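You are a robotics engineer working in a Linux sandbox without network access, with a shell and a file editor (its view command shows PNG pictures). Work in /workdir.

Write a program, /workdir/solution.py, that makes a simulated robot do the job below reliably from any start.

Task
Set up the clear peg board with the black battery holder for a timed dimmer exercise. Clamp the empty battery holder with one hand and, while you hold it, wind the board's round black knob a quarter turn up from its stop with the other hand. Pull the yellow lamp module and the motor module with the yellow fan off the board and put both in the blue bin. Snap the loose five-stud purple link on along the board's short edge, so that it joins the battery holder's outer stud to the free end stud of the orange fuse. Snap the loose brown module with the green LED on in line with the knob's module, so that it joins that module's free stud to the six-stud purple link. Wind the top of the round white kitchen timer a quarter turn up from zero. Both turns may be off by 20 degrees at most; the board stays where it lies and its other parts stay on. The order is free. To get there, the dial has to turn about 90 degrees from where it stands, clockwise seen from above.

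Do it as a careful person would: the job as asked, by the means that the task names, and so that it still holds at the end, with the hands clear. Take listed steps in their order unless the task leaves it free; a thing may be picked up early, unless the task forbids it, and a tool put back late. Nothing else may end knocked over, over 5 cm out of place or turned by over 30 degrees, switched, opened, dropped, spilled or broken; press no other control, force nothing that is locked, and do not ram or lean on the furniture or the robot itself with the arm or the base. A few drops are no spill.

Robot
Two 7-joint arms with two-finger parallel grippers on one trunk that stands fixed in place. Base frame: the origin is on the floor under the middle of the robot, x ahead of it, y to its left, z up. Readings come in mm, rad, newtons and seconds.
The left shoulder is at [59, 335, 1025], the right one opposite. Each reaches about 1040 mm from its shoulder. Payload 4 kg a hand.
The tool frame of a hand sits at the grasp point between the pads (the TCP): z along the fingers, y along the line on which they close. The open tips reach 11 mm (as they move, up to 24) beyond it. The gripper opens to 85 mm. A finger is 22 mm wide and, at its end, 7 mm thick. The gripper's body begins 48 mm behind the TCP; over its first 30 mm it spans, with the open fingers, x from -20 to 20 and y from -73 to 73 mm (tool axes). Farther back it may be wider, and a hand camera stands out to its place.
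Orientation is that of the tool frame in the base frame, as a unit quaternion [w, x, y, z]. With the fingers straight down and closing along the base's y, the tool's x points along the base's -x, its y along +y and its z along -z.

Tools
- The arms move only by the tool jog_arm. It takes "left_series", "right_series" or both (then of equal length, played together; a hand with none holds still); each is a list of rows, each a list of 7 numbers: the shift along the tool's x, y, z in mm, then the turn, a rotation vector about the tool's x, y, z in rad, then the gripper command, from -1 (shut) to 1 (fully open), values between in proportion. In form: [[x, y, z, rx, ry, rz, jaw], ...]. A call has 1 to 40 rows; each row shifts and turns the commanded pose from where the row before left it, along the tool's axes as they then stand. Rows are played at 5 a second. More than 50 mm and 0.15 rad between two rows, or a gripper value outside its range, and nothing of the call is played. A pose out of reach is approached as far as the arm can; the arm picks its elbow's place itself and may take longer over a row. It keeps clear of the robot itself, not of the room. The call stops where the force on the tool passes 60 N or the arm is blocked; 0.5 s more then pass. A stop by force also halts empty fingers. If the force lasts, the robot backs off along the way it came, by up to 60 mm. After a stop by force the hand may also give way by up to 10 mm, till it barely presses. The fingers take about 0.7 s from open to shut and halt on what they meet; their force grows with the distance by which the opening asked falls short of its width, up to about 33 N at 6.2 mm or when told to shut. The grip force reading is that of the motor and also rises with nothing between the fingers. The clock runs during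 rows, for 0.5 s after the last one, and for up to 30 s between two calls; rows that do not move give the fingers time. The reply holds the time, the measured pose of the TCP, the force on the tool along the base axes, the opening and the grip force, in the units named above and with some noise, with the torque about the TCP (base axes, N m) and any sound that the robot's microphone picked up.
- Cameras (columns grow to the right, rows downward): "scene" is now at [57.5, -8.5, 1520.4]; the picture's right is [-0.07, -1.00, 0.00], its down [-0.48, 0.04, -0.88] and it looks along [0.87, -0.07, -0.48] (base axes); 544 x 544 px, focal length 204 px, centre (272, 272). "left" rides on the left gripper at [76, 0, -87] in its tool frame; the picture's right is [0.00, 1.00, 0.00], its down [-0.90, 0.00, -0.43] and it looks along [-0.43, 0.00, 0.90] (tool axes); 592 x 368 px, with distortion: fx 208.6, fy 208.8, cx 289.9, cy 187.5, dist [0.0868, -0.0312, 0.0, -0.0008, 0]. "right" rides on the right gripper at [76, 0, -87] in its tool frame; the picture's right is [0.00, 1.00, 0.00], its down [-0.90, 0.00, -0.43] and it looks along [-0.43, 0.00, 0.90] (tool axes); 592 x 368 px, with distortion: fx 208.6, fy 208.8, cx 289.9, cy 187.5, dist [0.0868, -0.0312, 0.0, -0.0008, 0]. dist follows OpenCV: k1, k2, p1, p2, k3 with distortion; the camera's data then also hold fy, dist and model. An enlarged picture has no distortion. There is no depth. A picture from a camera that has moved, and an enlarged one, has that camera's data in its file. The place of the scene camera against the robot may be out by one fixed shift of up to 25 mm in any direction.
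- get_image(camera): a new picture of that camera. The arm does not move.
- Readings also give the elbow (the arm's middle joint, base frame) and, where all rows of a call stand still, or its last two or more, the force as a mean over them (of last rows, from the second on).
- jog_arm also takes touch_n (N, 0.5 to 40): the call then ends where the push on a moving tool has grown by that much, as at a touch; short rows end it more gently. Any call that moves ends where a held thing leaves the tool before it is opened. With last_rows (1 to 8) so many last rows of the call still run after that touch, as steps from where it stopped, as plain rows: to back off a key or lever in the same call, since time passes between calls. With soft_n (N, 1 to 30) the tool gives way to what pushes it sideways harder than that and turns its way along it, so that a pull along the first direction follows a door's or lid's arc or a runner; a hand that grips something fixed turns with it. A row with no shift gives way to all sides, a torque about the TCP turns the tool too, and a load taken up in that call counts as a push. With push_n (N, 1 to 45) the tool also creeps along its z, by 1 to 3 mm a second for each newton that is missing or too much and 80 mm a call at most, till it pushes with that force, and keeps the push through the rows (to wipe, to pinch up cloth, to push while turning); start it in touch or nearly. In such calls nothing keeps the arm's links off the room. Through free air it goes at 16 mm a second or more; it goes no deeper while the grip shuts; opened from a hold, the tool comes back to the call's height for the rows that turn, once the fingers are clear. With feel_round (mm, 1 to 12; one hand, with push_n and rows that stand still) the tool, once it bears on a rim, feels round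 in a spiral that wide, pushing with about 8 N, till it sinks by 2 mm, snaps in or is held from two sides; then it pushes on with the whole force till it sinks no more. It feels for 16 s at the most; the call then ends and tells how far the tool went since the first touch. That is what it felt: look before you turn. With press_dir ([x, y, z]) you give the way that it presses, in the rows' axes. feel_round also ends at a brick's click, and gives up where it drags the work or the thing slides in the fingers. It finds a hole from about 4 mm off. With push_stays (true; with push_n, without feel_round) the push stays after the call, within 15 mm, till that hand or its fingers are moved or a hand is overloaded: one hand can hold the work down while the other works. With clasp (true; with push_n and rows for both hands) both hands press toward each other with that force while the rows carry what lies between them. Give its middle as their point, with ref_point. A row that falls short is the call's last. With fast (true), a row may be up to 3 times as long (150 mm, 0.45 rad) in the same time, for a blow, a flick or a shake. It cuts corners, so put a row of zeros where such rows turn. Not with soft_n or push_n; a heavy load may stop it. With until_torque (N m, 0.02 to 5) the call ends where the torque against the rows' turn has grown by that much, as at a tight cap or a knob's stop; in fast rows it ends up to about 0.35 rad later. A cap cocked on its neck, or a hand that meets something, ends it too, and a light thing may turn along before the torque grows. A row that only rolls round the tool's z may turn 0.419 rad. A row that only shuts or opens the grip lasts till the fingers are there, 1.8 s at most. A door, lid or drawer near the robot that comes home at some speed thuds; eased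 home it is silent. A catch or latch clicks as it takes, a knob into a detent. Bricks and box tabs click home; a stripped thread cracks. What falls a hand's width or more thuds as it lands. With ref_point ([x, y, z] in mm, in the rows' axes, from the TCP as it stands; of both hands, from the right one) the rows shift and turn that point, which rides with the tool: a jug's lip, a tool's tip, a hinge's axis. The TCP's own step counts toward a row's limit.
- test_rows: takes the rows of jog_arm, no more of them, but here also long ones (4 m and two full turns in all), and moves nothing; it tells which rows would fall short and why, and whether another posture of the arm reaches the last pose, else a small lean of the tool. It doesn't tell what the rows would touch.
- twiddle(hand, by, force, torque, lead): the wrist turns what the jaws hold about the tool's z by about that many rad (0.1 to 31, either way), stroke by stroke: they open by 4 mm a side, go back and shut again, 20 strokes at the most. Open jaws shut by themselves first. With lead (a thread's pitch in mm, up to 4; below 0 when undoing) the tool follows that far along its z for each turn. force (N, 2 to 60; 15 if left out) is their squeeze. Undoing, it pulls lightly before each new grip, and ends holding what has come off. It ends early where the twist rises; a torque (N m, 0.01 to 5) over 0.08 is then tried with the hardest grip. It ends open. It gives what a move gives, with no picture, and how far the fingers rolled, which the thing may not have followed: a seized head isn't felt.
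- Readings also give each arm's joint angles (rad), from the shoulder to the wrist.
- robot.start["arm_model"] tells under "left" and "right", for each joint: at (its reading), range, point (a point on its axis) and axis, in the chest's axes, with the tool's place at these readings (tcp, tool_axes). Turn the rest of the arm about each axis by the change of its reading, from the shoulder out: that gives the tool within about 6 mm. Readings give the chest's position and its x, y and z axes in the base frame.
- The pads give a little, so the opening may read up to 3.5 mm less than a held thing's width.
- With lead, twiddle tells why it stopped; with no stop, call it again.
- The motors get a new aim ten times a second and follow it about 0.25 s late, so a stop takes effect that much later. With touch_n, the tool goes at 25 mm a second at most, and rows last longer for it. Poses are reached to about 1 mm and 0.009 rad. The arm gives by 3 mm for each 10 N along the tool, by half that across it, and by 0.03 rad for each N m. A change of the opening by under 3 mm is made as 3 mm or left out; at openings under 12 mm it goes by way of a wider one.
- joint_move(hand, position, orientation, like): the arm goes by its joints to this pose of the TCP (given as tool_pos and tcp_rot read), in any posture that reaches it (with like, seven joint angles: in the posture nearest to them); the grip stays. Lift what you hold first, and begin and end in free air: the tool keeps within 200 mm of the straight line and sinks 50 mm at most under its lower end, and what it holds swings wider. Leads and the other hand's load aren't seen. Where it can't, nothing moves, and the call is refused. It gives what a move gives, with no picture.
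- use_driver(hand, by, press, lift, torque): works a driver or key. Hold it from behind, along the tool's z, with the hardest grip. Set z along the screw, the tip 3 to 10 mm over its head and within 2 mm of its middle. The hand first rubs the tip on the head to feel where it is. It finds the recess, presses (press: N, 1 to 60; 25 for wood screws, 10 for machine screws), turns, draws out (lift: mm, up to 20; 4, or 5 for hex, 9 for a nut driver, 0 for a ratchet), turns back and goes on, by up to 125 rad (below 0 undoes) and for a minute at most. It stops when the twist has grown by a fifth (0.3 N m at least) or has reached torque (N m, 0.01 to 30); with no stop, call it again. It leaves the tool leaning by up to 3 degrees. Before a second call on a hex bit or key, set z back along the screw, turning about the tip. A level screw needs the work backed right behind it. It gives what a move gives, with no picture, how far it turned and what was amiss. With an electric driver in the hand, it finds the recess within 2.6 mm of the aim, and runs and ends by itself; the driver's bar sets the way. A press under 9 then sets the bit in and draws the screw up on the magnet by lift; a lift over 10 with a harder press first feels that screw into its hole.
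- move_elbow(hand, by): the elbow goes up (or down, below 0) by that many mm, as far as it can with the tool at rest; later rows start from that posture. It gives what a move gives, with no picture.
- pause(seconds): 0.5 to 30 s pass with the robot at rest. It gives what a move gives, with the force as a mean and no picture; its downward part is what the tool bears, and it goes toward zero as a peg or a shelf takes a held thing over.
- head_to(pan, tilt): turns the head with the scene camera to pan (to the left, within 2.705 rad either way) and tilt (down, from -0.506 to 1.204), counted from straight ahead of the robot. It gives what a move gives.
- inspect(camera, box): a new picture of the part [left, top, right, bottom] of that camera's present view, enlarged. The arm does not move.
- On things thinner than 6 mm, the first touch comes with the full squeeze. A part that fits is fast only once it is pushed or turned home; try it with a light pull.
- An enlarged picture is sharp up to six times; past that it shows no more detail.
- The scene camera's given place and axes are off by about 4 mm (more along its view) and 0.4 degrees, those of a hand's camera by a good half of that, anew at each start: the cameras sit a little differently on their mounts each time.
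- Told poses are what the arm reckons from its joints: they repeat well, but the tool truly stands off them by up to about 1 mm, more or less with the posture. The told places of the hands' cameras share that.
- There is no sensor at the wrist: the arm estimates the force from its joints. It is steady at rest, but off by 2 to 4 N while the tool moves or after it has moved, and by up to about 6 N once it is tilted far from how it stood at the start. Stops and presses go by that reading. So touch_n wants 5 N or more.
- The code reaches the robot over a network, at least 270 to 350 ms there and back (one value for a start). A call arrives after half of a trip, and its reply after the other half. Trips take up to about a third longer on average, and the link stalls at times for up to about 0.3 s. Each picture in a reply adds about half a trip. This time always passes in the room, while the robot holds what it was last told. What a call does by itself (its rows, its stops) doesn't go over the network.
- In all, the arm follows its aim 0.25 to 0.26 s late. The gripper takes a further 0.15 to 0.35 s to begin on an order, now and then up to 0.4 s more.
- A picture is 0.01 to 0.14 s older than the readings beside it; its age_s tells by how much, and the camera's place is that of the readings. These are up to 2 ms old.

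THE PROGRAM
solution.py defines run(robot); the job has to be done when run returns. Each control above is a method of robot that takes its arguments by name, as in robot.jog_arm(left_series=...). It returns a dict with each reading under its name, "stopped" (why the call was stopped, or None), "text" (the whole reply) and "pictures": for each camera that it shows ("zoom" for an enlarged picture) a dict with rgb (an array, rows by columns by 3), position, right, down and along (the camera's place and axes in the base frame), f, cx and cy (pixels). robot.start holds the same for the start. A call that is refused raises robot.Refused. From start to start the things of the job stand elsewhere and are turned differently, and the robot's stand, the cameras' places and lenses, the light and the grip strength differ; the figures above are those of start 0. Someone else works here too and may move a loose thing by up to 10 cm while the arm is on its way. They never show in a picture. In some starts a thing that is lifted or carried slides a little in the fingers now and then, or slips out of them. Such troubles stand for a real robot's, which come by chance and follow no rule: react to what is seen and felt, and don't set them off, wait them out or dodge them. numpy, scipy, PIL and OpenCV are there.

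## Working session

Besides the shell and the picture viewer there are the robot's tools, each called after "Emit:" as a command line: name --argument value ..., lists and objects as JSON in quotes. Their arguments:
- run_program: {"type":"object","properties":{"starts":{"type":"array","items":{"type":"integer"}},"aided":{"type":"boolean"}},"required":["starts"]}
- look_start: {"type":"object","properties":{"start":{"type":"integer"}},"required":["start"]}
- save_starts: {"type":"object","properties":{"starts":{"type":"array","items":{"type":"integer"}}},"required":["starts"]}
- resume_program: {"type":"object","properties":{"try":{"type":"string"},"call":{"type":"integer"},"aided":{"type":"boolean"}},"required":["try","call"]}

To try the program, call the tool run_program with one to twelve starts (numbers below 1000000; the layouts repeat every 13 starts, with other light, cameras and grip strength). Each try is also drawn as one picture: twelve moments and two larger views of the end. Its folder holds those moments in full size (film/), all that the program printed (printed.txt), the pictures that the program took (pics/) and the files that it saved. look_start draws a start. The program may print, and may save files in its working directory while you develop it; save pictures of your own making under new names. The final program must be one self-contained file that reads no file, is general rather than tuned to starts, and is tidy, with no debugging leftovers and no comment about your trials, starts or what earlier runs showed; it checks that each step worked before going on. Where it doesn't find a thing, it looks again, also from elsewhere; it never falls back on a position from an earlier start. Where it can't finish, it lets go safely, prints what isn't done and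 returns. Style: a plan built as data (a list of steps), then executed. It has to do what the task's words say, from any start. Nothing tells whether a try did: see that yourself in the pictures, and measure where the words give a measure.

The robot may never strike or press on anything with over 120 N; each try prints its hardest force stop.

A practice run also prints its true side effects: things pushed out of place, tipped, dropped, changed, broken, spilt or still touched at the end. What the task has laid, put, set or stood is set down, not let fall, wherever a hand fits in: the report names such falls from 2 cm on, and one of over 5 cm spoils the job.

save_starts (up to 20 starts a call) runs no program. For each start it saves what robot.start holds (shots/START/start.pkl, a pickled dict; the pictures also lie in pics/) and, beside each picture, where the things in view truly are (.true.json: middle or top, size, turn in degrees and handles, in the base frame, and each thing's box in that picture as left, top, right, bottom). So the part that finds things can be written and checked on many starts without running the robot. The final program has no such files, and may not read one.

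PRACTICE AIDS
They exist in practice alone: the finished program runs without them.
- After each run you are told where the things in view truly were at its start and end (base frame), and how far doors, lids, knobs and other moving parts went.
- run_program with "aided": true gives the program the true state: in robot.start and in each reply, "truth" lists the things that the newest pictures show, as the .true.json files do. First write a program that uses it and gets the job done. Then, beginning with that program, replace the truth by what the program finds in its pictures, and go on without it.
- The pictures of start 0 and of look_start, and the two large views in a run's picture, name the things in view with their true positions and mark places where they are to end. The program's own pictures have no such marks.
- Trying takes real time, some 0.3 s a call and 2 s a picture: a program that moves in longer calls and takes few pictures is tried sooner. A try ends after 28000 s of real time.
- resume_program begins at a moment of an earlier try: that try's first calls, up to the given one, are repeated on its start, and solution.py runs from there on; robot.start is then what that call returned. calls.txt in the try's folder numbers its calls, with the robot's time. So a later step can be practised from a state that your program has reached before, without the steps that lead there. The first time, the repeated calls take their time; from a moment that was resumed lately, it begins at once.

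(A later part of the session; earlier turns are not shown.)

Emit:
run_program --starts '[2002,2004,2005,2007,2008,2010,2011,2013]' --aided true

```text
start 2002: the program ran to its end; ended at 454 s after 187 calls; force stops 0; side effects: lamp module was let fall 3 cm into its place; fan motor was let fall 5 cm into its place; picture: runs/068_start2002/film.png
truly, at the start (base frame, mm): battery holder middle [688.0, 168.0, 915.0], turned -90.0 degrees; dimmer knob middle [583.0, 28.0, 924.0], turned to 0.0 degrees (shut 0.0, open 270.0); lamp module middle [639.0, 84.0, 928.0], turned -90.0 degrees; spares bin middle [911.0, 25.0, 962.0], turned -141.0 degrees; fan motor middle [639.0, -28.0, 929.0], turned -90.0 degrees; practice board middle [639.0, 70.0, 904.0], turned -90.0 degrees; dial middle [775.0, -258.0, 948.0], turned to 0.0 degrees (shut 0.0, open 355.0); green led module middle [539.0, -150.0, 906.0], turned 0.0 degrees; medium link middle [555.0, 0.0, 917.0], turned -90.0 degrees; fuse module middle [555.0, 168.0, 910.0], turned -90.0 degrees; medium link middle [555.0, 112.0, 917.0], turned -90.0 degrees; battery middle [595.0, -278.0, 911.0], turned 0.0 degrees; push key module middle [583.0, -28.0, 911.0], turned -90.0 degrees; fan middle [639.0, -28.0, 950.0], turned to -0.0 degrees (shut 0.0, open 360.0); battery middle [604.0, -316.0, 911.0], turned 2.0 degrees; dimmer module middle [583.0, 28.0, 911.0], turned -90.0 degrees
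truly, at the end (base frame, mm): battery holder middle [688.0, 166.0, 915.0], turned -90.0 degrees; dimmer knob middle [583.0, 26.0, 924.0], turned to 0.0 degrees (shut 0.0, open 270.0); lamp module middle [866.0, 87.0, 921.0], turned -36.0 degrees; spares bin middle [910.0, 25.0, 962.0], turned -141.0 degrees; practice board middle [639.0, 68.0, 904.0], turned -90.0 degrees; dial middle [775.0, -258.0, 948.0], turned to 0.0 degrees (shut 0.0, open 355.0); battery middle [589.0, -392.0, 911.0], turned -4.0 degrees; magnifying glass middle [548.0, 680.0, 909.0], turned -80.0 degrees; battery middle [605.0, -354.0, 911.0], turned 2.0 degrees; battery tray middle [597.0, -335.0, 910.0], turned 0.0 degrees; battery middle [604.0, -316.0, 911.0], turned 2.0 degrees; microfibre cloth middle [604.0, -616.0, 903.0], its own corners [[433.0, -452.0, 903.0], [442.0, -776.0, 904.0], [765.0, -773.0, 903.0], [756.0, -450.0, 905.0]], 100% lying open; battery middle [595.0, -278.0, 911.0], turned 0.0 degrees
truly, parts that move: dimmer knob turns from 0 (shut) to 270 (open) degrees: 0 at the start, 0 to 0 on the way, 0 at the end; dial turns from 0 (shut) to 355 (open) degrees: 0 at the start, 0 to 0 on the way, 0 at the end; fan turns from 0 (shut) to 360 (open) degrees: -0 at the start, -0 to 37.4 on the way, 37.4 at the end; lamp switch slides from 0 (shut) to 6 (open) mm: 0 at the start, 0 to 0 on the way, 0 at the end; back bay spring slides from 0 (shut) to 3 (open) mm: -0 at the start, -0 to -0 on the way, -0 at the end; fan key slides from 0 (shut) to 3 (open) mm: -0 at the start, -0 to -0 on the way, -0 at the end; front bay spring slides from 0 (shut) to 3 (open) mm: -0 at the start, -0 to -0 on the way, -0 at the end
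138 the lamp module slipped out of the fingers
277 the fan module slipped out of the fingers
349 the fan module slipped out of the fingers
451 All steps are done.
sounds P@128 P@263 thud@274

start 2004: the program ran to its end; ended at 1586 s after 677 calls; force stops 0; side effects: lamp was dropped, not set down; lamp module was let fall 10 cm into its place; picture: runs/068_start2004/film.png
truly, at the start (base frame, mm): battery holder middle [636.0, -31.0, 915.0], turned -168.0 degrees; dimmer knob middle [477.0, 41.0, 924.0], turned to 0.0 degrees (shut 0.0, open 270.0); lamp module middle [544.0, -2.0, 928.0], turned -168.0 degrees; spares bin middle [864.0, -118.0, 962.0], turned 72.0 degrees; fan motor middle [434.0, -26.0, 929.0], turned -168.0 degrees; practice board middle [530.0, -5.0, 904.0], turned -168.0 degrees; dial middle [573.0, -218.0, 948.0], turned to 0.0 degrees (shut 0.0, open 355.0); medium link middle [444.0, 62.0, 917.0], turned -168.0 degrees; fan middle [434.0, -26.0, 950.0], turned to -0.0 degrees (shut 0.0, open 360.0); fan key middle [422.0, 29.0, 920.0], slid to -0.0 (shut 0.0, open 3.0); push key module middle [422.0, 29.0, 911.0], turned -168.0 degrees; green led module middle [478.0, -200.0, 906.0], turned 0.0 degrees; dimmer module middle [477.0, 41.0, 911.0], turned -168.0 degrees; medium link middle [553.0, 86.0, 917.0], turned -168.0 degrees; lamp switch module middle [532.0, 53.0, 910.0], turned -168.0 degrees; six-stud link middle [509.0, -38.0, 910.0], turned -168.0 degrees
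truly, at the end (base frame, mm): battery holder middle [637.0, -29.0, 915.0], turned -169.0 degrees; dimmer knob middle [479.0, 46.0, 924.0], turned to 0.0 degrees (shut 0.0, open 270.0); lamp module middle [713.0, -135.0, 909.0], turned -11.0 degrees; spares bin middle [864.0, -118.0, 962.0], turned 72.0 degrees; fan motor middle [877.0, -86.0, 921.0], turned -71.0 degrees; practice board middle [531.0, 0.0, 904.0], turned -169.0 degrees; dial middle [573.0, -218.0, 948.0], turned to 0.0 degrees (shut 0.0, open 355.0); battery middle [528.0, -442.0, 911.0], turned -4.0 degrees; magnifying glass middle [498.0, 630.0, 909.0], turned -80.0 degrees; battery middle [544.0, -404.0, 911.0], turned 2.0 degrees; battery tray middle [536.0, -385.0, 910.0], turned 0.0 degrees; battery middle [543.0, -366.0, 911.0], turned 2.0 degrees; battery middle [534.0, -328.0, 911.0], turned 0.0 degrees; microfibre cloth middle [554.0, -666.0, 903.0], its own corners [[383.0, -502.0, 903.0], [392.0, -826.0, 904.0], [715.0, -823.0, 903.0], [706.0, -500.0, 905.0]], 100% lying open; green led module middle [478.0, -200.0, 906.0], turned 0.0 degrees
truly, parts that move: dimmer knob turns from 0 (shut) to 270 (open) degrees: 0 at the start, 0 to 0 on the way, 0 at the end; dial turns from 0 (shut) to 355 (open) degrees: 0 at the start, 0 to 0 on the way, 0 at the end; fan turns from 0 (shut) to 360 (open) degrees: -0 at the start, -0.5 to 92.3 on the way, 92.3 at the end; fan key slides from 0 (shut) to 3 (open) mm: -0 at the start, -0 to -0 on the way, -0 at the end; lamp switch slides from 0 (shut) to 6 (open) mm: 0 at the start, 0 to 0 on the way, 0 at the end; front bay spring slides from 0 (shut) to 3 (open) mm: -0 at the start, -0 to -0 on the way, -0 at the end; back bay spring slides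 from 0 (shut) to 3 (open) mm: -0 at the start, -0 to -0 on the way, -0 at the end; left side bench drawer slides from 0 (shut) to 415 (open) mm: 0 at the start, 0 to 0 on the way, 0 at the end
138 the lamp module slipped out of the fingers
213 the lamp module slipped out of the fingers
532 something yellow lies outside the bin
862 the fan module slipped out of the fingers
922 the fingers did not close on the fan module
993 the fan module slipped out of the fingers
1104 something yellow lies outside the bin
1306 the left arm fell short
1583 something yellow lies outside the bin
1583 Not done: put the fan module in the blue bin
sounds P@125 thud@210 P@852 thud@991

start 2005: the program ran to its end; ended at 600 s after 261 calls; force stops 0; side effects: fan motor was dropped, not set down; lamp module was let fall 3 cm into its place; fan motor was let fall 16 cm into its place; picture: runs/068_start2005/film.png
truly, at the start (base frame, mm): battery holder middle [430.0, -23.0, 915.0], turned 102.0 degrees; dimmer knob middle [503.0, 136.0, 924.0], turned to 0.0 degrees (shut 0.0, open 270.0); lamp module middle [460.0, 69.0, 928.0], turned 102.0 degrees; spares bin middle [860.0, -49.0, 962.0], turned -66.0 degrees; fan motor middle [436.0, 179.0, 929.0], turned 102.0 degrees; practice board middle [457.0, 83.0, 904.0], turned 102.0 degrees; dial middle [685.0, -288.0, 948.0], turned to 0.0 degrees (shut 0.0, open 355.0); fan middle [436.0, 179.0, 950.0], turned to -0.0 degrees (shut 0.0, open 360.0); six-stud link middle [424.0, 105.0, 910.0], turned 102.0 degrees; fan key middle [491.0, 191.0, 920.0], slid to -0.0 (shut 0.0, open 3.0); push key module middle [491.0, 191.0, 911.0], turned 102.0 degrees; dimmer module middle [503.0, 136.0, 911.0], turned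 102.0 degrees; medium link middle [524.0, 169.0, 917.0], turned 102.0 degrees; green led module middle [504.0, -200.0, 906.0], turned 0.0 degrees; lamp switch module middle [515.0, 81.0, 910.0], turned 102.0 degrees; medium link middle [548.0, 60.0, 917.0], turned 102.0 degrees
truly, at the end (base frame, mm): battery holder middle [431.0, -25.0, 915.0], turned 102.0 degrees; dimmer knob middle [503.0, 134.0, 924.0], turned to 0.0 degrees (shut 0.0, open 270.0); lamp module middle [823.0, -90.0, 920.0], turned 80.0 degrees; spares bin middle [860.0, -49.0, 962.0], turned -66.0 degrees; fan motor middle [389.0, 216.0, 917.0], turned 102.0 degrees; practice board middle [457.0, 81.0, 904.0], turned 102.0 degrees; dial middle [685.0, -288.0, 948.0], turned to 0.0 degrees (shut 0.0, open 355.0); magnifying glass middle [448.0, 630.0, 909.0], turned -80.0 degrees; fan middle [391.0, 208.0, 937.0], turned to 74.6 degrees (shut 0.0, open 360.0); battery middle [554.0, -442.0, 911.0], turned -4.0 degrees; battery middle [570.0, -404.0, 911.0], turned 2.0 degrees; battery tray middle [562.0, -385.0, 910.0], turned 0.0 degrees; battery middle [569.0, -366.0, 911.0], turned 2.0 degrees; microfibre cloth middle [504.0, -666.0, 903.0], its own corners [[333.0, -502.0, 903.0], [342.0, -826.0, 904.0], [665.0, -823.0, 903.0], [656.0, -500.0, 905.0]], 100% lying open; battery middle [560.0, -328.0, 911.0], turned 0.0 degrees; fan key middle [491.0, 188.0, 920.0], slid to -0.0 (shut 0.0, open 3.0)
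truly, parts that move: dimmer knob turns from 0 (shut) to 270 (open) degrees: 0 at the start, 0 to 0 on the way, 0 at the end; dial turns from 0 (shut) to 355 (open) degrees: 0 at the start, 0 to 0 on the way, 0 at the end; fan turns from 0 (shut) to 360 (open) degrees: -0 at the start, -0.8 to 74.6 on the way, 74.6 at the end; fan key slides from 0 (shut) to 3 (open) mm: -0 at the start, -0 to -0 on the way, -0 at the end; lamp switch slides from 0 (shut) to 6 (open) mm: 0 at the start, 0 to 0 on the way, 0 at the end; front bay spring slides from 0 (shut) to 3 (open) mm: -0 at the start, -0 to -0 on the way, -0 at the end; back bay spring slides from 0 (shut) to 3 (open) mm: -0 at the start, -0 to -0 on the way, -0 at the end; left side bench drawer slides from 0 (shut) to 415 (open) mm: 0 at the start, 0 to 0 on the way, 0 at the end
132 the lamp module slipped out of the fingers
286 the fan module slipped out of the fingers
358 the fan module slipped out of the fingers
418 no hand can get at the fan module
480 no hand can get at the fan module
536 no hand can get at the fan module
594 no hand can get at the fan module
600 Not done: put the fan module in the blue bin
sounds P@124 P@280 thud@356

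start 2007: the program ran to its end; ended at 528 s after 220 calls; force stops 0; side effects: none; picture: runs/068_start2007/film.png
truly, at the start (base frame, mm): battery holder middle [404.0, 57.0, 915.0], turned 78.0 degrees; dimmer knob middle [536.0, 172.0, 924.0], turned to 0.0 degrees (shut 0.0, open 270.0); lamp module middle [469.0, 129.0, 928.0], turned 78.0 degrees; spares bin middle [817.0, 171.0, 962.0], turned 70.0 degrees; fan motor middle [493.0, 239.0, 929.0], turned 78.0 degrees; practice board middle [472.0, 143.0, 904.0], turned 78.0 degrees; dial middle [856.0, -119.0, 948.0], turned to 0.0 degrees (shut 0.0, open 355.0); fan middle [493.0, 239.0, 950.0], turned to -0.0 degrees (shut 0.0, open 360.0); six-stud link middle [451.0, 176.0, 910.0], turned 78.0 degrees; green led module middle [513.0, -200.0, 906.0], turned 0.0 degrees; fan key middle [547.0, 227.0, 920.0], slid to -0.0 (shut 0.0, open 3.0); fuse module middle [533.0, 29.0, 910.0], turned 78.0 degrees; dimmer module middle [536.0, 172.0, 911.0], turned 78.0 degrees; lamp switch module middle [524.0, 117.0, 910.0], turned 78.0 degrees; push key module middle [547.0, 227.0, 911.0], turned 78.0 degrees; medium link middle [569.0, 194.0, 917.0], turned 78.0 degrees
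truly, at the end (base frame, mm): battery holder middle [411.0, 23.0, 915.0], turned 75.0 degrees; dimmer knob middle [548.0, 132.0, 924.0], turned to 0.0 degrees (shut 0.0, open 270.0); lamp module middle [820.0, 183.0, 920.0], turned 114.0 degrees; spares bin middle [817.0, 171.0, 962.0], turned 70.0 degrees; fan motor middle [536.0, 226.0, 917.0], turned 94.0 degrees; practice board middle [483.0, 105.0, 904.0], turned 75.0 degrees; dial middle [856.0, -119.0, 948.0], turned to 0.0 degrees (shut 0.0, open 355.0); magnifying glass middle [448.0, 630.0, 909.0], turned -80.0 degrees; battery middle [563.0, -442.0, 911.0], turned -4.0 degrees; battery middle [579.0, -404.0, 911.0], turned 2.0 degrees; battery tray middle [571.0, -385.0, 910.0], turned 0.0 degrees; microfibre cloth middle [504.0, -666.0, 903.0], its own corners [[333.0, -502.0, 903.0], [342.0, -826.0, 904.0], [665.0, -823.0, 903.0], [656.0, -500.0, 905.0]], 100% lying open; battery middle [578.0, -366.0, 911.0], turned 2.0 degrees; battery middle [569.0, -328.0, 911.0], turned 0.0 degrees; fan middle [535.0, 247.0, 920.0], turned to -29.3 degrees (shut 0.0, open 360.0); green led module middle [513.0, -200.0, 906.0], turned 0.0 degrees
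truly, parts that move: dimmer knob turns from 0 (shut) to 270 (open) degrees: 0 at the start, 0 to 0 on the way, 0 at the end; dial turns from 0 (shut) to 355 (open) degrees: 0 at the start, 0 to 0 on the way, 0 at the end; fan turns from 0 (shut) to 360 (open) degrees: -0 at the start, -29.3 to -0 on the way, -29.3 at the end; fan key slides from 0 (shut) to 3 (open) mm: -0 at the start, -0 to -0 on the way, -0 at the end; lamp switch slides from 0 (shut) to 6 (open) mm: 0 at the start, 0 to 0 on the way, 0 at the end; front bay spring slides from 0 (shut) to 3 (open) mm: -0 at the start, -0 to -0 on the way, -0 at the end
197 the fan module slipped out of the fingers
252 the fingers did not close on the fan module
315 the fingers did not close on the fan module
379 the fingers did not close on the fan module
451 the fingers did not close on the fan module
519 the fingers did not close on the fan module
527 Not done: put the fan module in the blue bin
sounds P@126 P@186

start 2008: the program ran to its end; ended at 656 s after 265 calls; force stops 0; side effects: fan motor was dropped, not set down; lamp module was let fall 5 cm into its place; fan motor was let fall 18 cm into its place; picture: runs/068_start2008/film.png
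truly, at the start (base frame, mm): battery holder middle [706.0, 118.0, 915.0], turned -90.0 degrees; dimmer knob middle [601.0, -22.0, 924.0], turned to 0.0 degrees (shut 0.0, open 270.0); lamp module middle [657.0, 34.0, 928.0], turned -90.0 degrees; spares bin middle [894.0, -32.0, 962.0], turned -169.0 degrees; fan motor middle [657.0, -78.0, 929.0], turned -90.0 degrees; practice board middle [657.0, 20.0, 904.0], turned -90.0 degrees; dial middle [851.0, -308.0, 948.0], turned to 0.0 degrees (shut 0.0, open 355.0); magnifying glass middle [498.0, 630.0, 909.0], turned -80.0 degrees; green led module middle [557.0, -200.0, 906.0], turned 0.0 degrees; medium link middle [573.0, -50.0, 917.0], turned -90.0 degrees; fan key middle [601.0, -78.0, 920.0], slid to -0.0 (shut 0.0, open 3.0); push key module middle [601.0, -78.0, 911.0], turned -90.0 degrees; fan middle [657.0, -78.0, 950.0], turned to -0.0 degrees (shut 0.0, open 360.0); dimmer module middle [601.0, -22.0, 911.0], turned -90.0 degrees; battery middle [613.0, -328.0, 911.0], turned 0.0 degrees; medium link middle [573.0, 62.0, 917.0], turned -90.0 degrees
truly, at the end (base frame, mm): battery holder middle [707.0, 114.0, 915.0], turned -91.0 degrees; dimmer knob middle [600.0, -24.0, 924.0], turned to 0.0 degrees (shut 0.0, open 270.0); lamp module middle [909.0, 43.0, 920.0], turned 67.0 degrees; spares bin middle [894.0, -32.0, 962.0], turned -169.0 degrees; fan motor middle [797.0, -67.0, 914.0], turned 16.0 degrees; practice board middle [657.0, 17.0, 904.0], turned -91.0 degrees; dial middle [851.0, -308.0, 948.0], turned to 0.0 degrees (shut 0.0, open 355.0); magnifying glass middle [498.0, 630.0, 909.0], turned -80.0 degrees; battery middle [607.0, -442.0, 911.0], turned -4.0 degrees; microfibre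 cloth middle [554.0, -666.0, 903.0], its own corners [[383.0, -502.0, 903.0], [392.0, -826.0, 904.0], [715.0, -823.0, 903.0], [706.0, -500.0, 905.0]], 100% lying open; battery middle [623.0, -404.0, 911.0], turned 2.0 degrees; battery tray middle [615.0, -385.0, 910.0], turned 0.0 degrees; battery middle [622.0, -366.0, 911.0], turned 2.0 degrees; battery middle [613.0, -328.0, 911.0], turned 0.0 degrees
truly, parts that move: dimmer knob turns from 0 (shut) to 270 (open) degrees: 0 at the start, 0 to 0 on the way, 0 at the end; dial turns from 0 (shut) to 355 (open) degrees: 0 at the start, 0 to 0 on the way, 0 at the end; fan key slides from 0 (shut) to 3 (open) mm: -0 at the start, -0 to -0 on the way, -0 at the end; fan turns from 0 (shut) to 360 (open) degrees: -0 at the start, -0 to 149.4 on the way, 31.4 at the end; lamp switch slides from 0 (shut) to 6 (open) mm: 0 at the start, 0 to 0 on the way, 0 at the end; front bay spring slides from 0 (shut) to 3 (open) mm: -0 at the start, -0 to -0 on the way, -0 at the end; back bay spring slides from 0 (shut) to 3 (open) mm: -0 at the start, -0 to -0 on the way, -0 at the end
150 the lamp module slipped out of the fingers
239 the lamp module slipped out of the fingers
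403 the fan module slipped out of the fingers
492 the fan module slipped out of the fingers
524 no hand can get at the peg board
563 no hand can get at the peg board
602 no hand can get at the peg board
641 no hand can get at the peg board
655 Not done: put the fan module in the blue bin
sounds P@138 thud@147 P@388 thud@400 thud@489

start 2010: the program ran to its end; ended at 541 s after 218 calls; force stops 0; side effects: none; picture: runs/068_start2010/film.png
truly, at the start (base frame, mm): battery holder middle [573.0, 273.0, 915.0], turned -93.0 degrees; dimmer knob middle [462.0, 138.0, 924.0], turned to 0.0 degrees (shut 0.0, open 270.0); lamp module middle [521.0, 191.0, 928.0], turned -93.0 degrees; spares bin middle [911.0, 1.0, 962.0], turned -67.0 degrees; fan motor middle [515.0, 79.0, 929.0], turned -93.0 degrees; practice board middle [520.0, 177.0, 904.0], turned -93.0 degrees; dial middle [644.0, -70.0, 948.0], turned to 0.0 degrees (shut 0.0, open 355.0); medium link middle [438.0, 223.0, 917.0], turned -93.0 degrees; fuse module middle [441.0, 279.0, 910.0], turned -93.0 degrees; lamp switch module middle [465.0, 194.0, 910.0], turned -93.0 degrees; fan middle [515.0, 79.0, 950.0], turned to -0.0 degrees (shut 0.0, open 360.0); medium link middle [433.0, 111.0, 917.0], turned -93.0 degrees; dimmer module middle [462.0, 138.0, 911.0], turned -93.0 degrees; fan key middle [459.0, 82.0, 920.0], slid to -0.0 (shut 0.0, open 3.0); push key module middle [459.0, 82.0, 911.0], turned -93.0 degrees; green led module middle [520.0, -92.0, 906.0], turned 0.0 degrees
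truly, at the end (base frame, mm): battery holder middle [573.0, 273.0, 915.0], turned -93.0 degrees; dimmer knob middle [462.0, 138.0, 924.0], turned to 0.0 degrees (shut 0.0, open 270.0); lamp module middle [840.0, -25.0, 921.0], turned 19.0 degrees; spares bin middle [911.0, 1.0, 962.0], turned -67.0 degrees; fan motor middle [881.0, -36.0, 921.0], turned -113.0 degrees; practice board middle [520.0, 177.0, 904.0], turned -93.0 degrees; dial middle [644.0, -70.0, 948.0], turned to 0.0 degrees (shut 0.0, open 355.0); fuse module middle [441.0, 279.0, 910.0], turned -93.0 degrees; magnifying glass middle [498.0, 630.0, 909.0], turned -80.0 degrees; medium link middle [438.0, 223.0, 917.0], turned -93.0 degrees; battery middle [570.0, -334.0, 911.0], turned -4.0 degrees; lamp switch middle [461.0, 194.0, 917.0], slid to 0.0 (shut 0.0, open 6.0); lamp switch module middle [464.0, 194.0, 910.0], turned -93.0 degrees; microfibre cloth middle [554.0, -666.0, 903.0], its own corners [[383.0, -502.0, 903.0], [392.0, -826.0, 904.0], [715.0, -823.0, 903.0], [706.0, -500.0, 905.0]], 100% lying open; battery middle [586.0, -296.0, 911.0], turned 2.0 degrees; back bay spring middle [594.0, 297.0, 920.0], slid to -0.0 (shut 0.0, open 3.0)
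truly, parts that move: dimmer knob turns from 0 (shut) to 270 (open) degrees: 0 at the start, 0 to 0 on the way, 0 at the end; dial turns from 0 (shut) to 355 (open) degrees: 0 at the start, 0 to 0 on the way, 0 at the end; fan turns from 0 (shut) to 360 (open) degrees: -0 at the start, -40.4 to 0.1 on the way, -22.8 at the end; fan key slides from 0 (shut) to 3 (open) mm: -0 at the start, -0 to -0 on the way, -0 at the end; lamp switch slides from 0 (shut) to 6 (open) mm: 0 at the start, 0 to 0 on the way, 0 at the end; back bay spring slides from 0 (shut) to 3 (open) mm: -0 at the start, -0 to -0 on the way, -0 at the end; front bay spring slides from 0 (shut) to 3 (open) mm: -0 at the start, -0 to -0 on the way, -0 at the end
152 the lamp module slipped out of the fingers
218 the lamp module slipped out of the fingers
342 the fan module slipped out of the fingers
426 the fan module slipped out of the fingers
538 All steps are done.
sounds P@140 thud@150 P@336 thud@424

start 2011: the program ran to its end; ended at 556 s after 216 calls; force stops 0; side effects: lamp module was let fall 2 cm into its place; picture: runs/068_start2011/film.png
truly, at the start (base frame, mm): battery holder middle [580.0, 251.0, 915.0], turned -90.0 degrees; dimmer knob middle [476.0, 111.0, 924.0], turned to 0.0 degrees (shut 0.0, open 270.0); lamp module middle [532.0, 167.0, 928.0], turned -90.0 degrees; spares bin middle [829.0, -56.0, 962.0], turned 31.0 degrees; fan motor middle [533.0, 55.0, 929.0], turned -90.0 degrees; practice board middle [532.0, 153.0, 904.0], turned -90.0 degrees; dial middle [613.0, -91.0, 948.0], turned to 0.0 degrees (shut 0.0, open 355.0); medium link middle [448.0, 195.0, 917.0], turned -90.0 degrees; fuse module middle [447.0, 251.0, 910.0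], turned -90.0 degrees; medium link middle [448.0, 83.0, 917.0], turned -90.0 degrees; lamp switch module middle [476.0, 167.0, 910.0], turned -90.0 degrees; dimmer module middle [476.0, 111.0, 911.0], turned -90.0 degrees; fan middle [533.0, 55.0, 950.0], turned to -0.0 degrees (shut 0.0, open 360.0); green led module middle [520.0, -100.0, 906.0], turned 0.0 degrees; fan key middle [477.0, 55.0, 920.0], slid to -0.0 (shut 0.0, open 3.0); push key module middle [477.0, 55.0, 911.0], turned -90.0 degrees
truly, at the end (base frame, mm): battery holder middle [580.0, 252.0, 915.0], turned -90.0 degrees; dimmer knob middle [476.0, 111.0, 924.0], turned to 0.0 degrees (shut 0.0, open 270.0); lamp module middle [805.0, -31.0, 924.0], turned 29.0 degrees; spares bin middle [829.0, -56.0, 962.0], turned 31.0 degrees; fan motor middle [861.0, -108.0, 932.0], turned 157.0 degrees; practice board middle [532.0, 154.0, 904.0], turned -90.0 degrees; dial middle [613.0, -91.0, 948.0], turned to 0.0 degrees (shut 0.0, open 355.0); magnifying glass middle [498.0, 630.0, 909.0], turned -80.0 degrees; fuse module middle [447.0, 251.0, 910.0], turned -90.0 degrees; battery middle [570.0, -342.0, 911.0], turned -4.0 degrees; medium link middle [447.0, 195.0, 917.0], turned -90.0 degrees; microfibre cloth middle [554.0, -666.0, 903.0], its own corners [[383.0, -502.0, 903.0], [392.0, -826.0, 904.0], [715.0, -823.0, 903.0], [706.0, -500.0, 905.0]], 100% lying open; battery middle [586.0, -304.0, 911.0], turned 2.0 degrees; battery tray middle [578.0, -285.0, 910.0], turned 0.0 degrees; lamp switch middle [473.0, 167.0, 917.0], slid to 0.0 (shut 0.0, open 6.0); back bay spring middle [599.0, 277.0, 920.0], slid to -0.0 (shut 0.0, open 3.0)
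truly, parts that move: dimmer knob turns from 0 (shut) to 270 (open) degrees: 0 at the start, 0 to 0 on the way, 0 at the end; dial turns from 0 (shut) to 355 (open) degrees: 0 at the start, 0 to 0 on the way, 0 at the end; fan turns from 0 (shut) to 360 (open) degrees: -0 at the start, -0 to 56.4 on the way, 56.4 at the end; fan key slides from 0 (shut) to 3 (open) mm: -0 at the start, -0 to -0 on the way, -0 at the end; lamp switch slides from 0 (shut) to 6 (open) mm: 0 at the start, 0 to 0 on the way, 0 at the end; back bay spring slides from 0 (shut) to 3 (open) mm: -0 at the start, -0 to -0 on the way, -0 at the end; front bay spring slides from 0 (shut) to 3 (open) mm: -0 at the start, -0 to -0 on the way, -0 at the end
141 the lamp module slipped out of the fingers
211 the lamp module slipped out of the fingers
356 the fan module slipped out of the fingers
442 the fan module slipped out of the fingers
553 All steps are done.
sounds P@128 thud@139 thud@208 P@342 thud@354

start 2013: the program ran to its end; ended at 492 s after 213 calls; force stops 0; side effects: none; picture: runs/068_start2013/film.png
truly, at the start (base frame, mm): battery holder middle [590.0, 168.0, 915.0], turned -90.0 degrees; dimmer knob middle [485.0, 28.0, 924.0], turned to 0.0 degrees (shut 0.0, open 270.0); lamp module middle [541.0, 84.0, 928.0], turned -90.0 degrees; spares bin middle [766.0, 292.0, 962.0], turned 6.0 degrees; fan motor middle [541.0, -28.0, 929.0], turned -90.0 degrees; practice board middle [541.0, 70.0, 904.0], turned -90.0 degrees; dial middle [764.0, -139.0, 948.0], turned to 0.0 degrees (shut 0.0, open 355.0); green led module middle [441.0, -150.0, 906.0], turned 0.0 degrees; medium link middle [457.0, 112.0, 917.0], turned -90.0 degrees; fuse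 module middle [457.0, 168.0, 910.0], turned -90.0 degrees; fan key middle [485.0, -28.0, 920.0], slid to -0.0 (shut 0.0, open 3.0); fan middle [541.0, -28.0, 950.0], turned to -0.0 degrees (shut 0.0, open 360.0); medium link middle [457.0, 0.0, 917.0], turned -90.0 degrees; lamp switch module middle [485.0, 84.0, 910.0], turned -90.0 degrees; push key module middle [485.0, -28.0, 911.0], turned -90.0 degrees; battery middle [497.0, -278.0, 911.0], turned 0.0 degrees
truly, at the end (base frame, mm): battery holder middle [589.0, 168.0, 915.0], turned -90.0 degrees; dimmer knob middle [485.0, 28.0, 924.0], turned to 0.0 degrees (shut 0.0, open 270.0); lamp module middle [798.0, 234.0, 920.0], turned -128.0 degrees; spares bin middle [766.0, 292.0, 962.0], turned 6.0 degrees; fan motor middle [783.0, 308.0, 921.0], turned -90.0 degrees; practice board middle [541.0, 70.0, 904.0], turned -90.0 degrees; dial middle [764.0, -139.0, 948.0], turned to 0.0 degrees (shut 0.0, open 355.0); battery middle [491.0, -392.0, 911.0], turned -4.0 degrees; battery middle [507.0, -354.0, 911.0], turned 2.0 degrees; magnifying glass middle [448.0, 680.0, 909.0], turned -80.0 degrees; battery tray middle [499.0, -335.0, 910.0], turned 0.0 degrees; battery middle [506.0, -316.0, 911.0], turned 2.0 degrees; microfibre cloth middle [504.0, -616.0, 903.0], its own corners [[333.0, -452.0, 903.0], [342.0, -776.0, 904.0], [665.0, -773.0, 903.0], [656.0, -450.0, 905.0]], 100% lying open; battery middle [497.0, -278.0, 911.0], turned 0.0 degrees; five-stud link middle [571.0, 280.0, 905.0], turned 0.0 degrees; fuse module middle [457.0, 168.0, 910.0], turned -90.0 degrees
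truly, parts that move: dimmer knob turns from 0 (shut) to 270 (open) degrees: 0 at the start, 0 to 0 on the way, 0 at the end; dial turns from 0 (shut) to 355 (open) degrees: 0 at the start, 0 to 0 on the way, 0 at the end; fan key slides from 0 (shut) to 3 (open) mm: -0 at the start, -0 to -0 on the way, -0 at the end; fan turns from 0 (shut) to 360 (open) degrees: -0 at the start, -0.2 to 1.6 on the way, -0.2 at the end; back bay spring slides from 0 (shut) to 3 (open) mm: -0 at the start, -0 to -0 on the way, -0 at the end; lamp switch slides from 0 (shut) to 6 (open) mm: 0 at the start, 0 to 0 on the way, 0 at the end; front bay spring slides from 0 (shut) to 3 (open) mm: -0 at the start, -0 to -0 on the way, -0 at the end; left side bench drawer slides from 0 (shut) to 415 (open) mm: 0 at the start, 0 to 0 on the way, 0 at the end
133 the lamp module slipped out of the fingers
200 the lamp module slipped out of the fingers
326 the fan module slipped out of the fingers
399 the fan module slipped out of the fingers
488 All steps are done.
sounds P@124 P@315
```

```bash
cd /workdir/dev && ls -la && cat mk.sh && wc -l *.py && ls /workdir/runs | tail -20
```

```text
total 248
drwxr-xr-x  2 agent agent  4096 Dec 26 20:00 .
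drwxr-xr-x 10 agent agent  4096 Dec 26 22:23 ..
-rw-r--r--  1 agent agent 13305 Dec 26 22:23 a_head.py
-rw-r--r--  1 agent agent 11873 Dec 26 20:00 b_arm.py
-rw-r--r--  1 agent agent  5816 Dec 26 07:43 base.py
-rw-r--r--  1 agent agent  3139 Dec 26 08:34 binopt.py
-rw-r--r--  1 agent agent 16504 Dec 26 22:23 c_vision.py
-rw-r--r--  1 agent agent 17092 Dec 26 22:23 d_bench.py
-rw-r--r--  1 agent agent  2912 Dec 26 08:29 dbg_collect.py
-rw-r--r--  1 agent agent  1648 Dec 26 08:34 ds.py
-rw-r--r--  1 agent agent 32151 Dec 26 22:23 e_job.py
-rw-r--r--  1 agent agent  1402 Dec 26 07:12 kin0.py
-rw-r--r--  1 agent agent   689 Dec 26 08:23 layouts.py
-rwxr-xr-x  1 agent agent   240 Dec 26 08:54 mk.sh
-rw-r--r--  1 agent agent   518 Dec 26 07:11 mont.py
-rw-r--r--  1 agent agent  4434 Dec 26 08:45 mounts.pkl
-rw-r--r--  1 agent agent  9470 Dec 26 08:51 old_motion.py
-rw-r--r--  1 agent agent  1964 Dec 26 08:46 p0_models.py
-rw-r--r--  1 agent agent  9470 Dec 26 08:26 p1_motion.py
-rw-r--r--  1 agent agent 10850 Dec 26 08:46 p2_vision.py
-rw-r--r--  1 agent agent  1659 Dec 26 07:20 rect.py
-rw-r--r--  1 agent agent   327 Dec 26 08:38 vt.py
-rw-r--r--  1 agent agent  1834 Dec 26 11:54 x_clamp.py
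-rw-r--r--  1 agent agent    81 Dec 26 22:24 y_a.py
-rw-r--r--  1 agent agent  1666 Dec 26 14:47 y_drop.py
-rw-r--r--  1 agent agent  1718 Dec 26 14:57 y_drop2.py
-rw-r--r--  1 agent agent   758 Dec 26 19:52 y_elbow.py
-rw-r--r--  1 agent agent   984 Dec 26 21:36 y_exp.py
-rw-r--r--  1 agent agent   123 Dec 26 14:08 y_knob.py
-rw-r--r--  1 agent agent   360 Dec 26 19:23 y_lamp.py
-rw-r--r--  1 agent agent  1035 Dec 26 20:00 y_move.py
-rw-r--r--  1 agent agent  1066 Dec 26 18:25 y_slip.py
-rw-r--r--  1 agent agent  4902 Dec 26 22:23 z_debug.py
#!/bin/sh
cd /workdir/dev; cat a_head.py b_arm.py c_vision.py d_bench.py e_job.py "$@" > ../solution.py; python3 -m pyflakes ../solution.py 2>/dev/null; python3 -c "import ast;ast.parse(open('../solution.py').read())"; wc -l ../solution.py
   272 a_head.py
   241 b_arm.py
   105 base.py
    57 binopt.py
   323 c_vision.py
   333 d_bench.py
    49 dbg_collect.py
    26 ds.py
   620 e_job.py
    26 kin0.py
     4 layouts.py
    12 mont.py
   244 old_motion.py
    19 p0_models.py
   244 p1_motion.py
   224 p2_vision.py
    29 rect.py
     7 vt.py
    31 x_clamp.py
     3 y_a.py
    30 y_drop.py
    31 y_drop2.py
    16 y_elbow.py
    20 y_exp.py
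     1 y_knob.py
     9 y_lamp.py
    20 y_move.py
    21 y_slip.py
    72 z_debug.py
  3089 total
064_start3011
064_start3012
064_start3013
064_start3014
065_start3008
066_start3002
066_start3005
066_start3008
066_start3010
066_start3012
066_start3013
067_start3013
068_start2002
068_start2004
068_start2005
068_start2007
068_start2008
068_start2010
068_start2011
068_start2013
```

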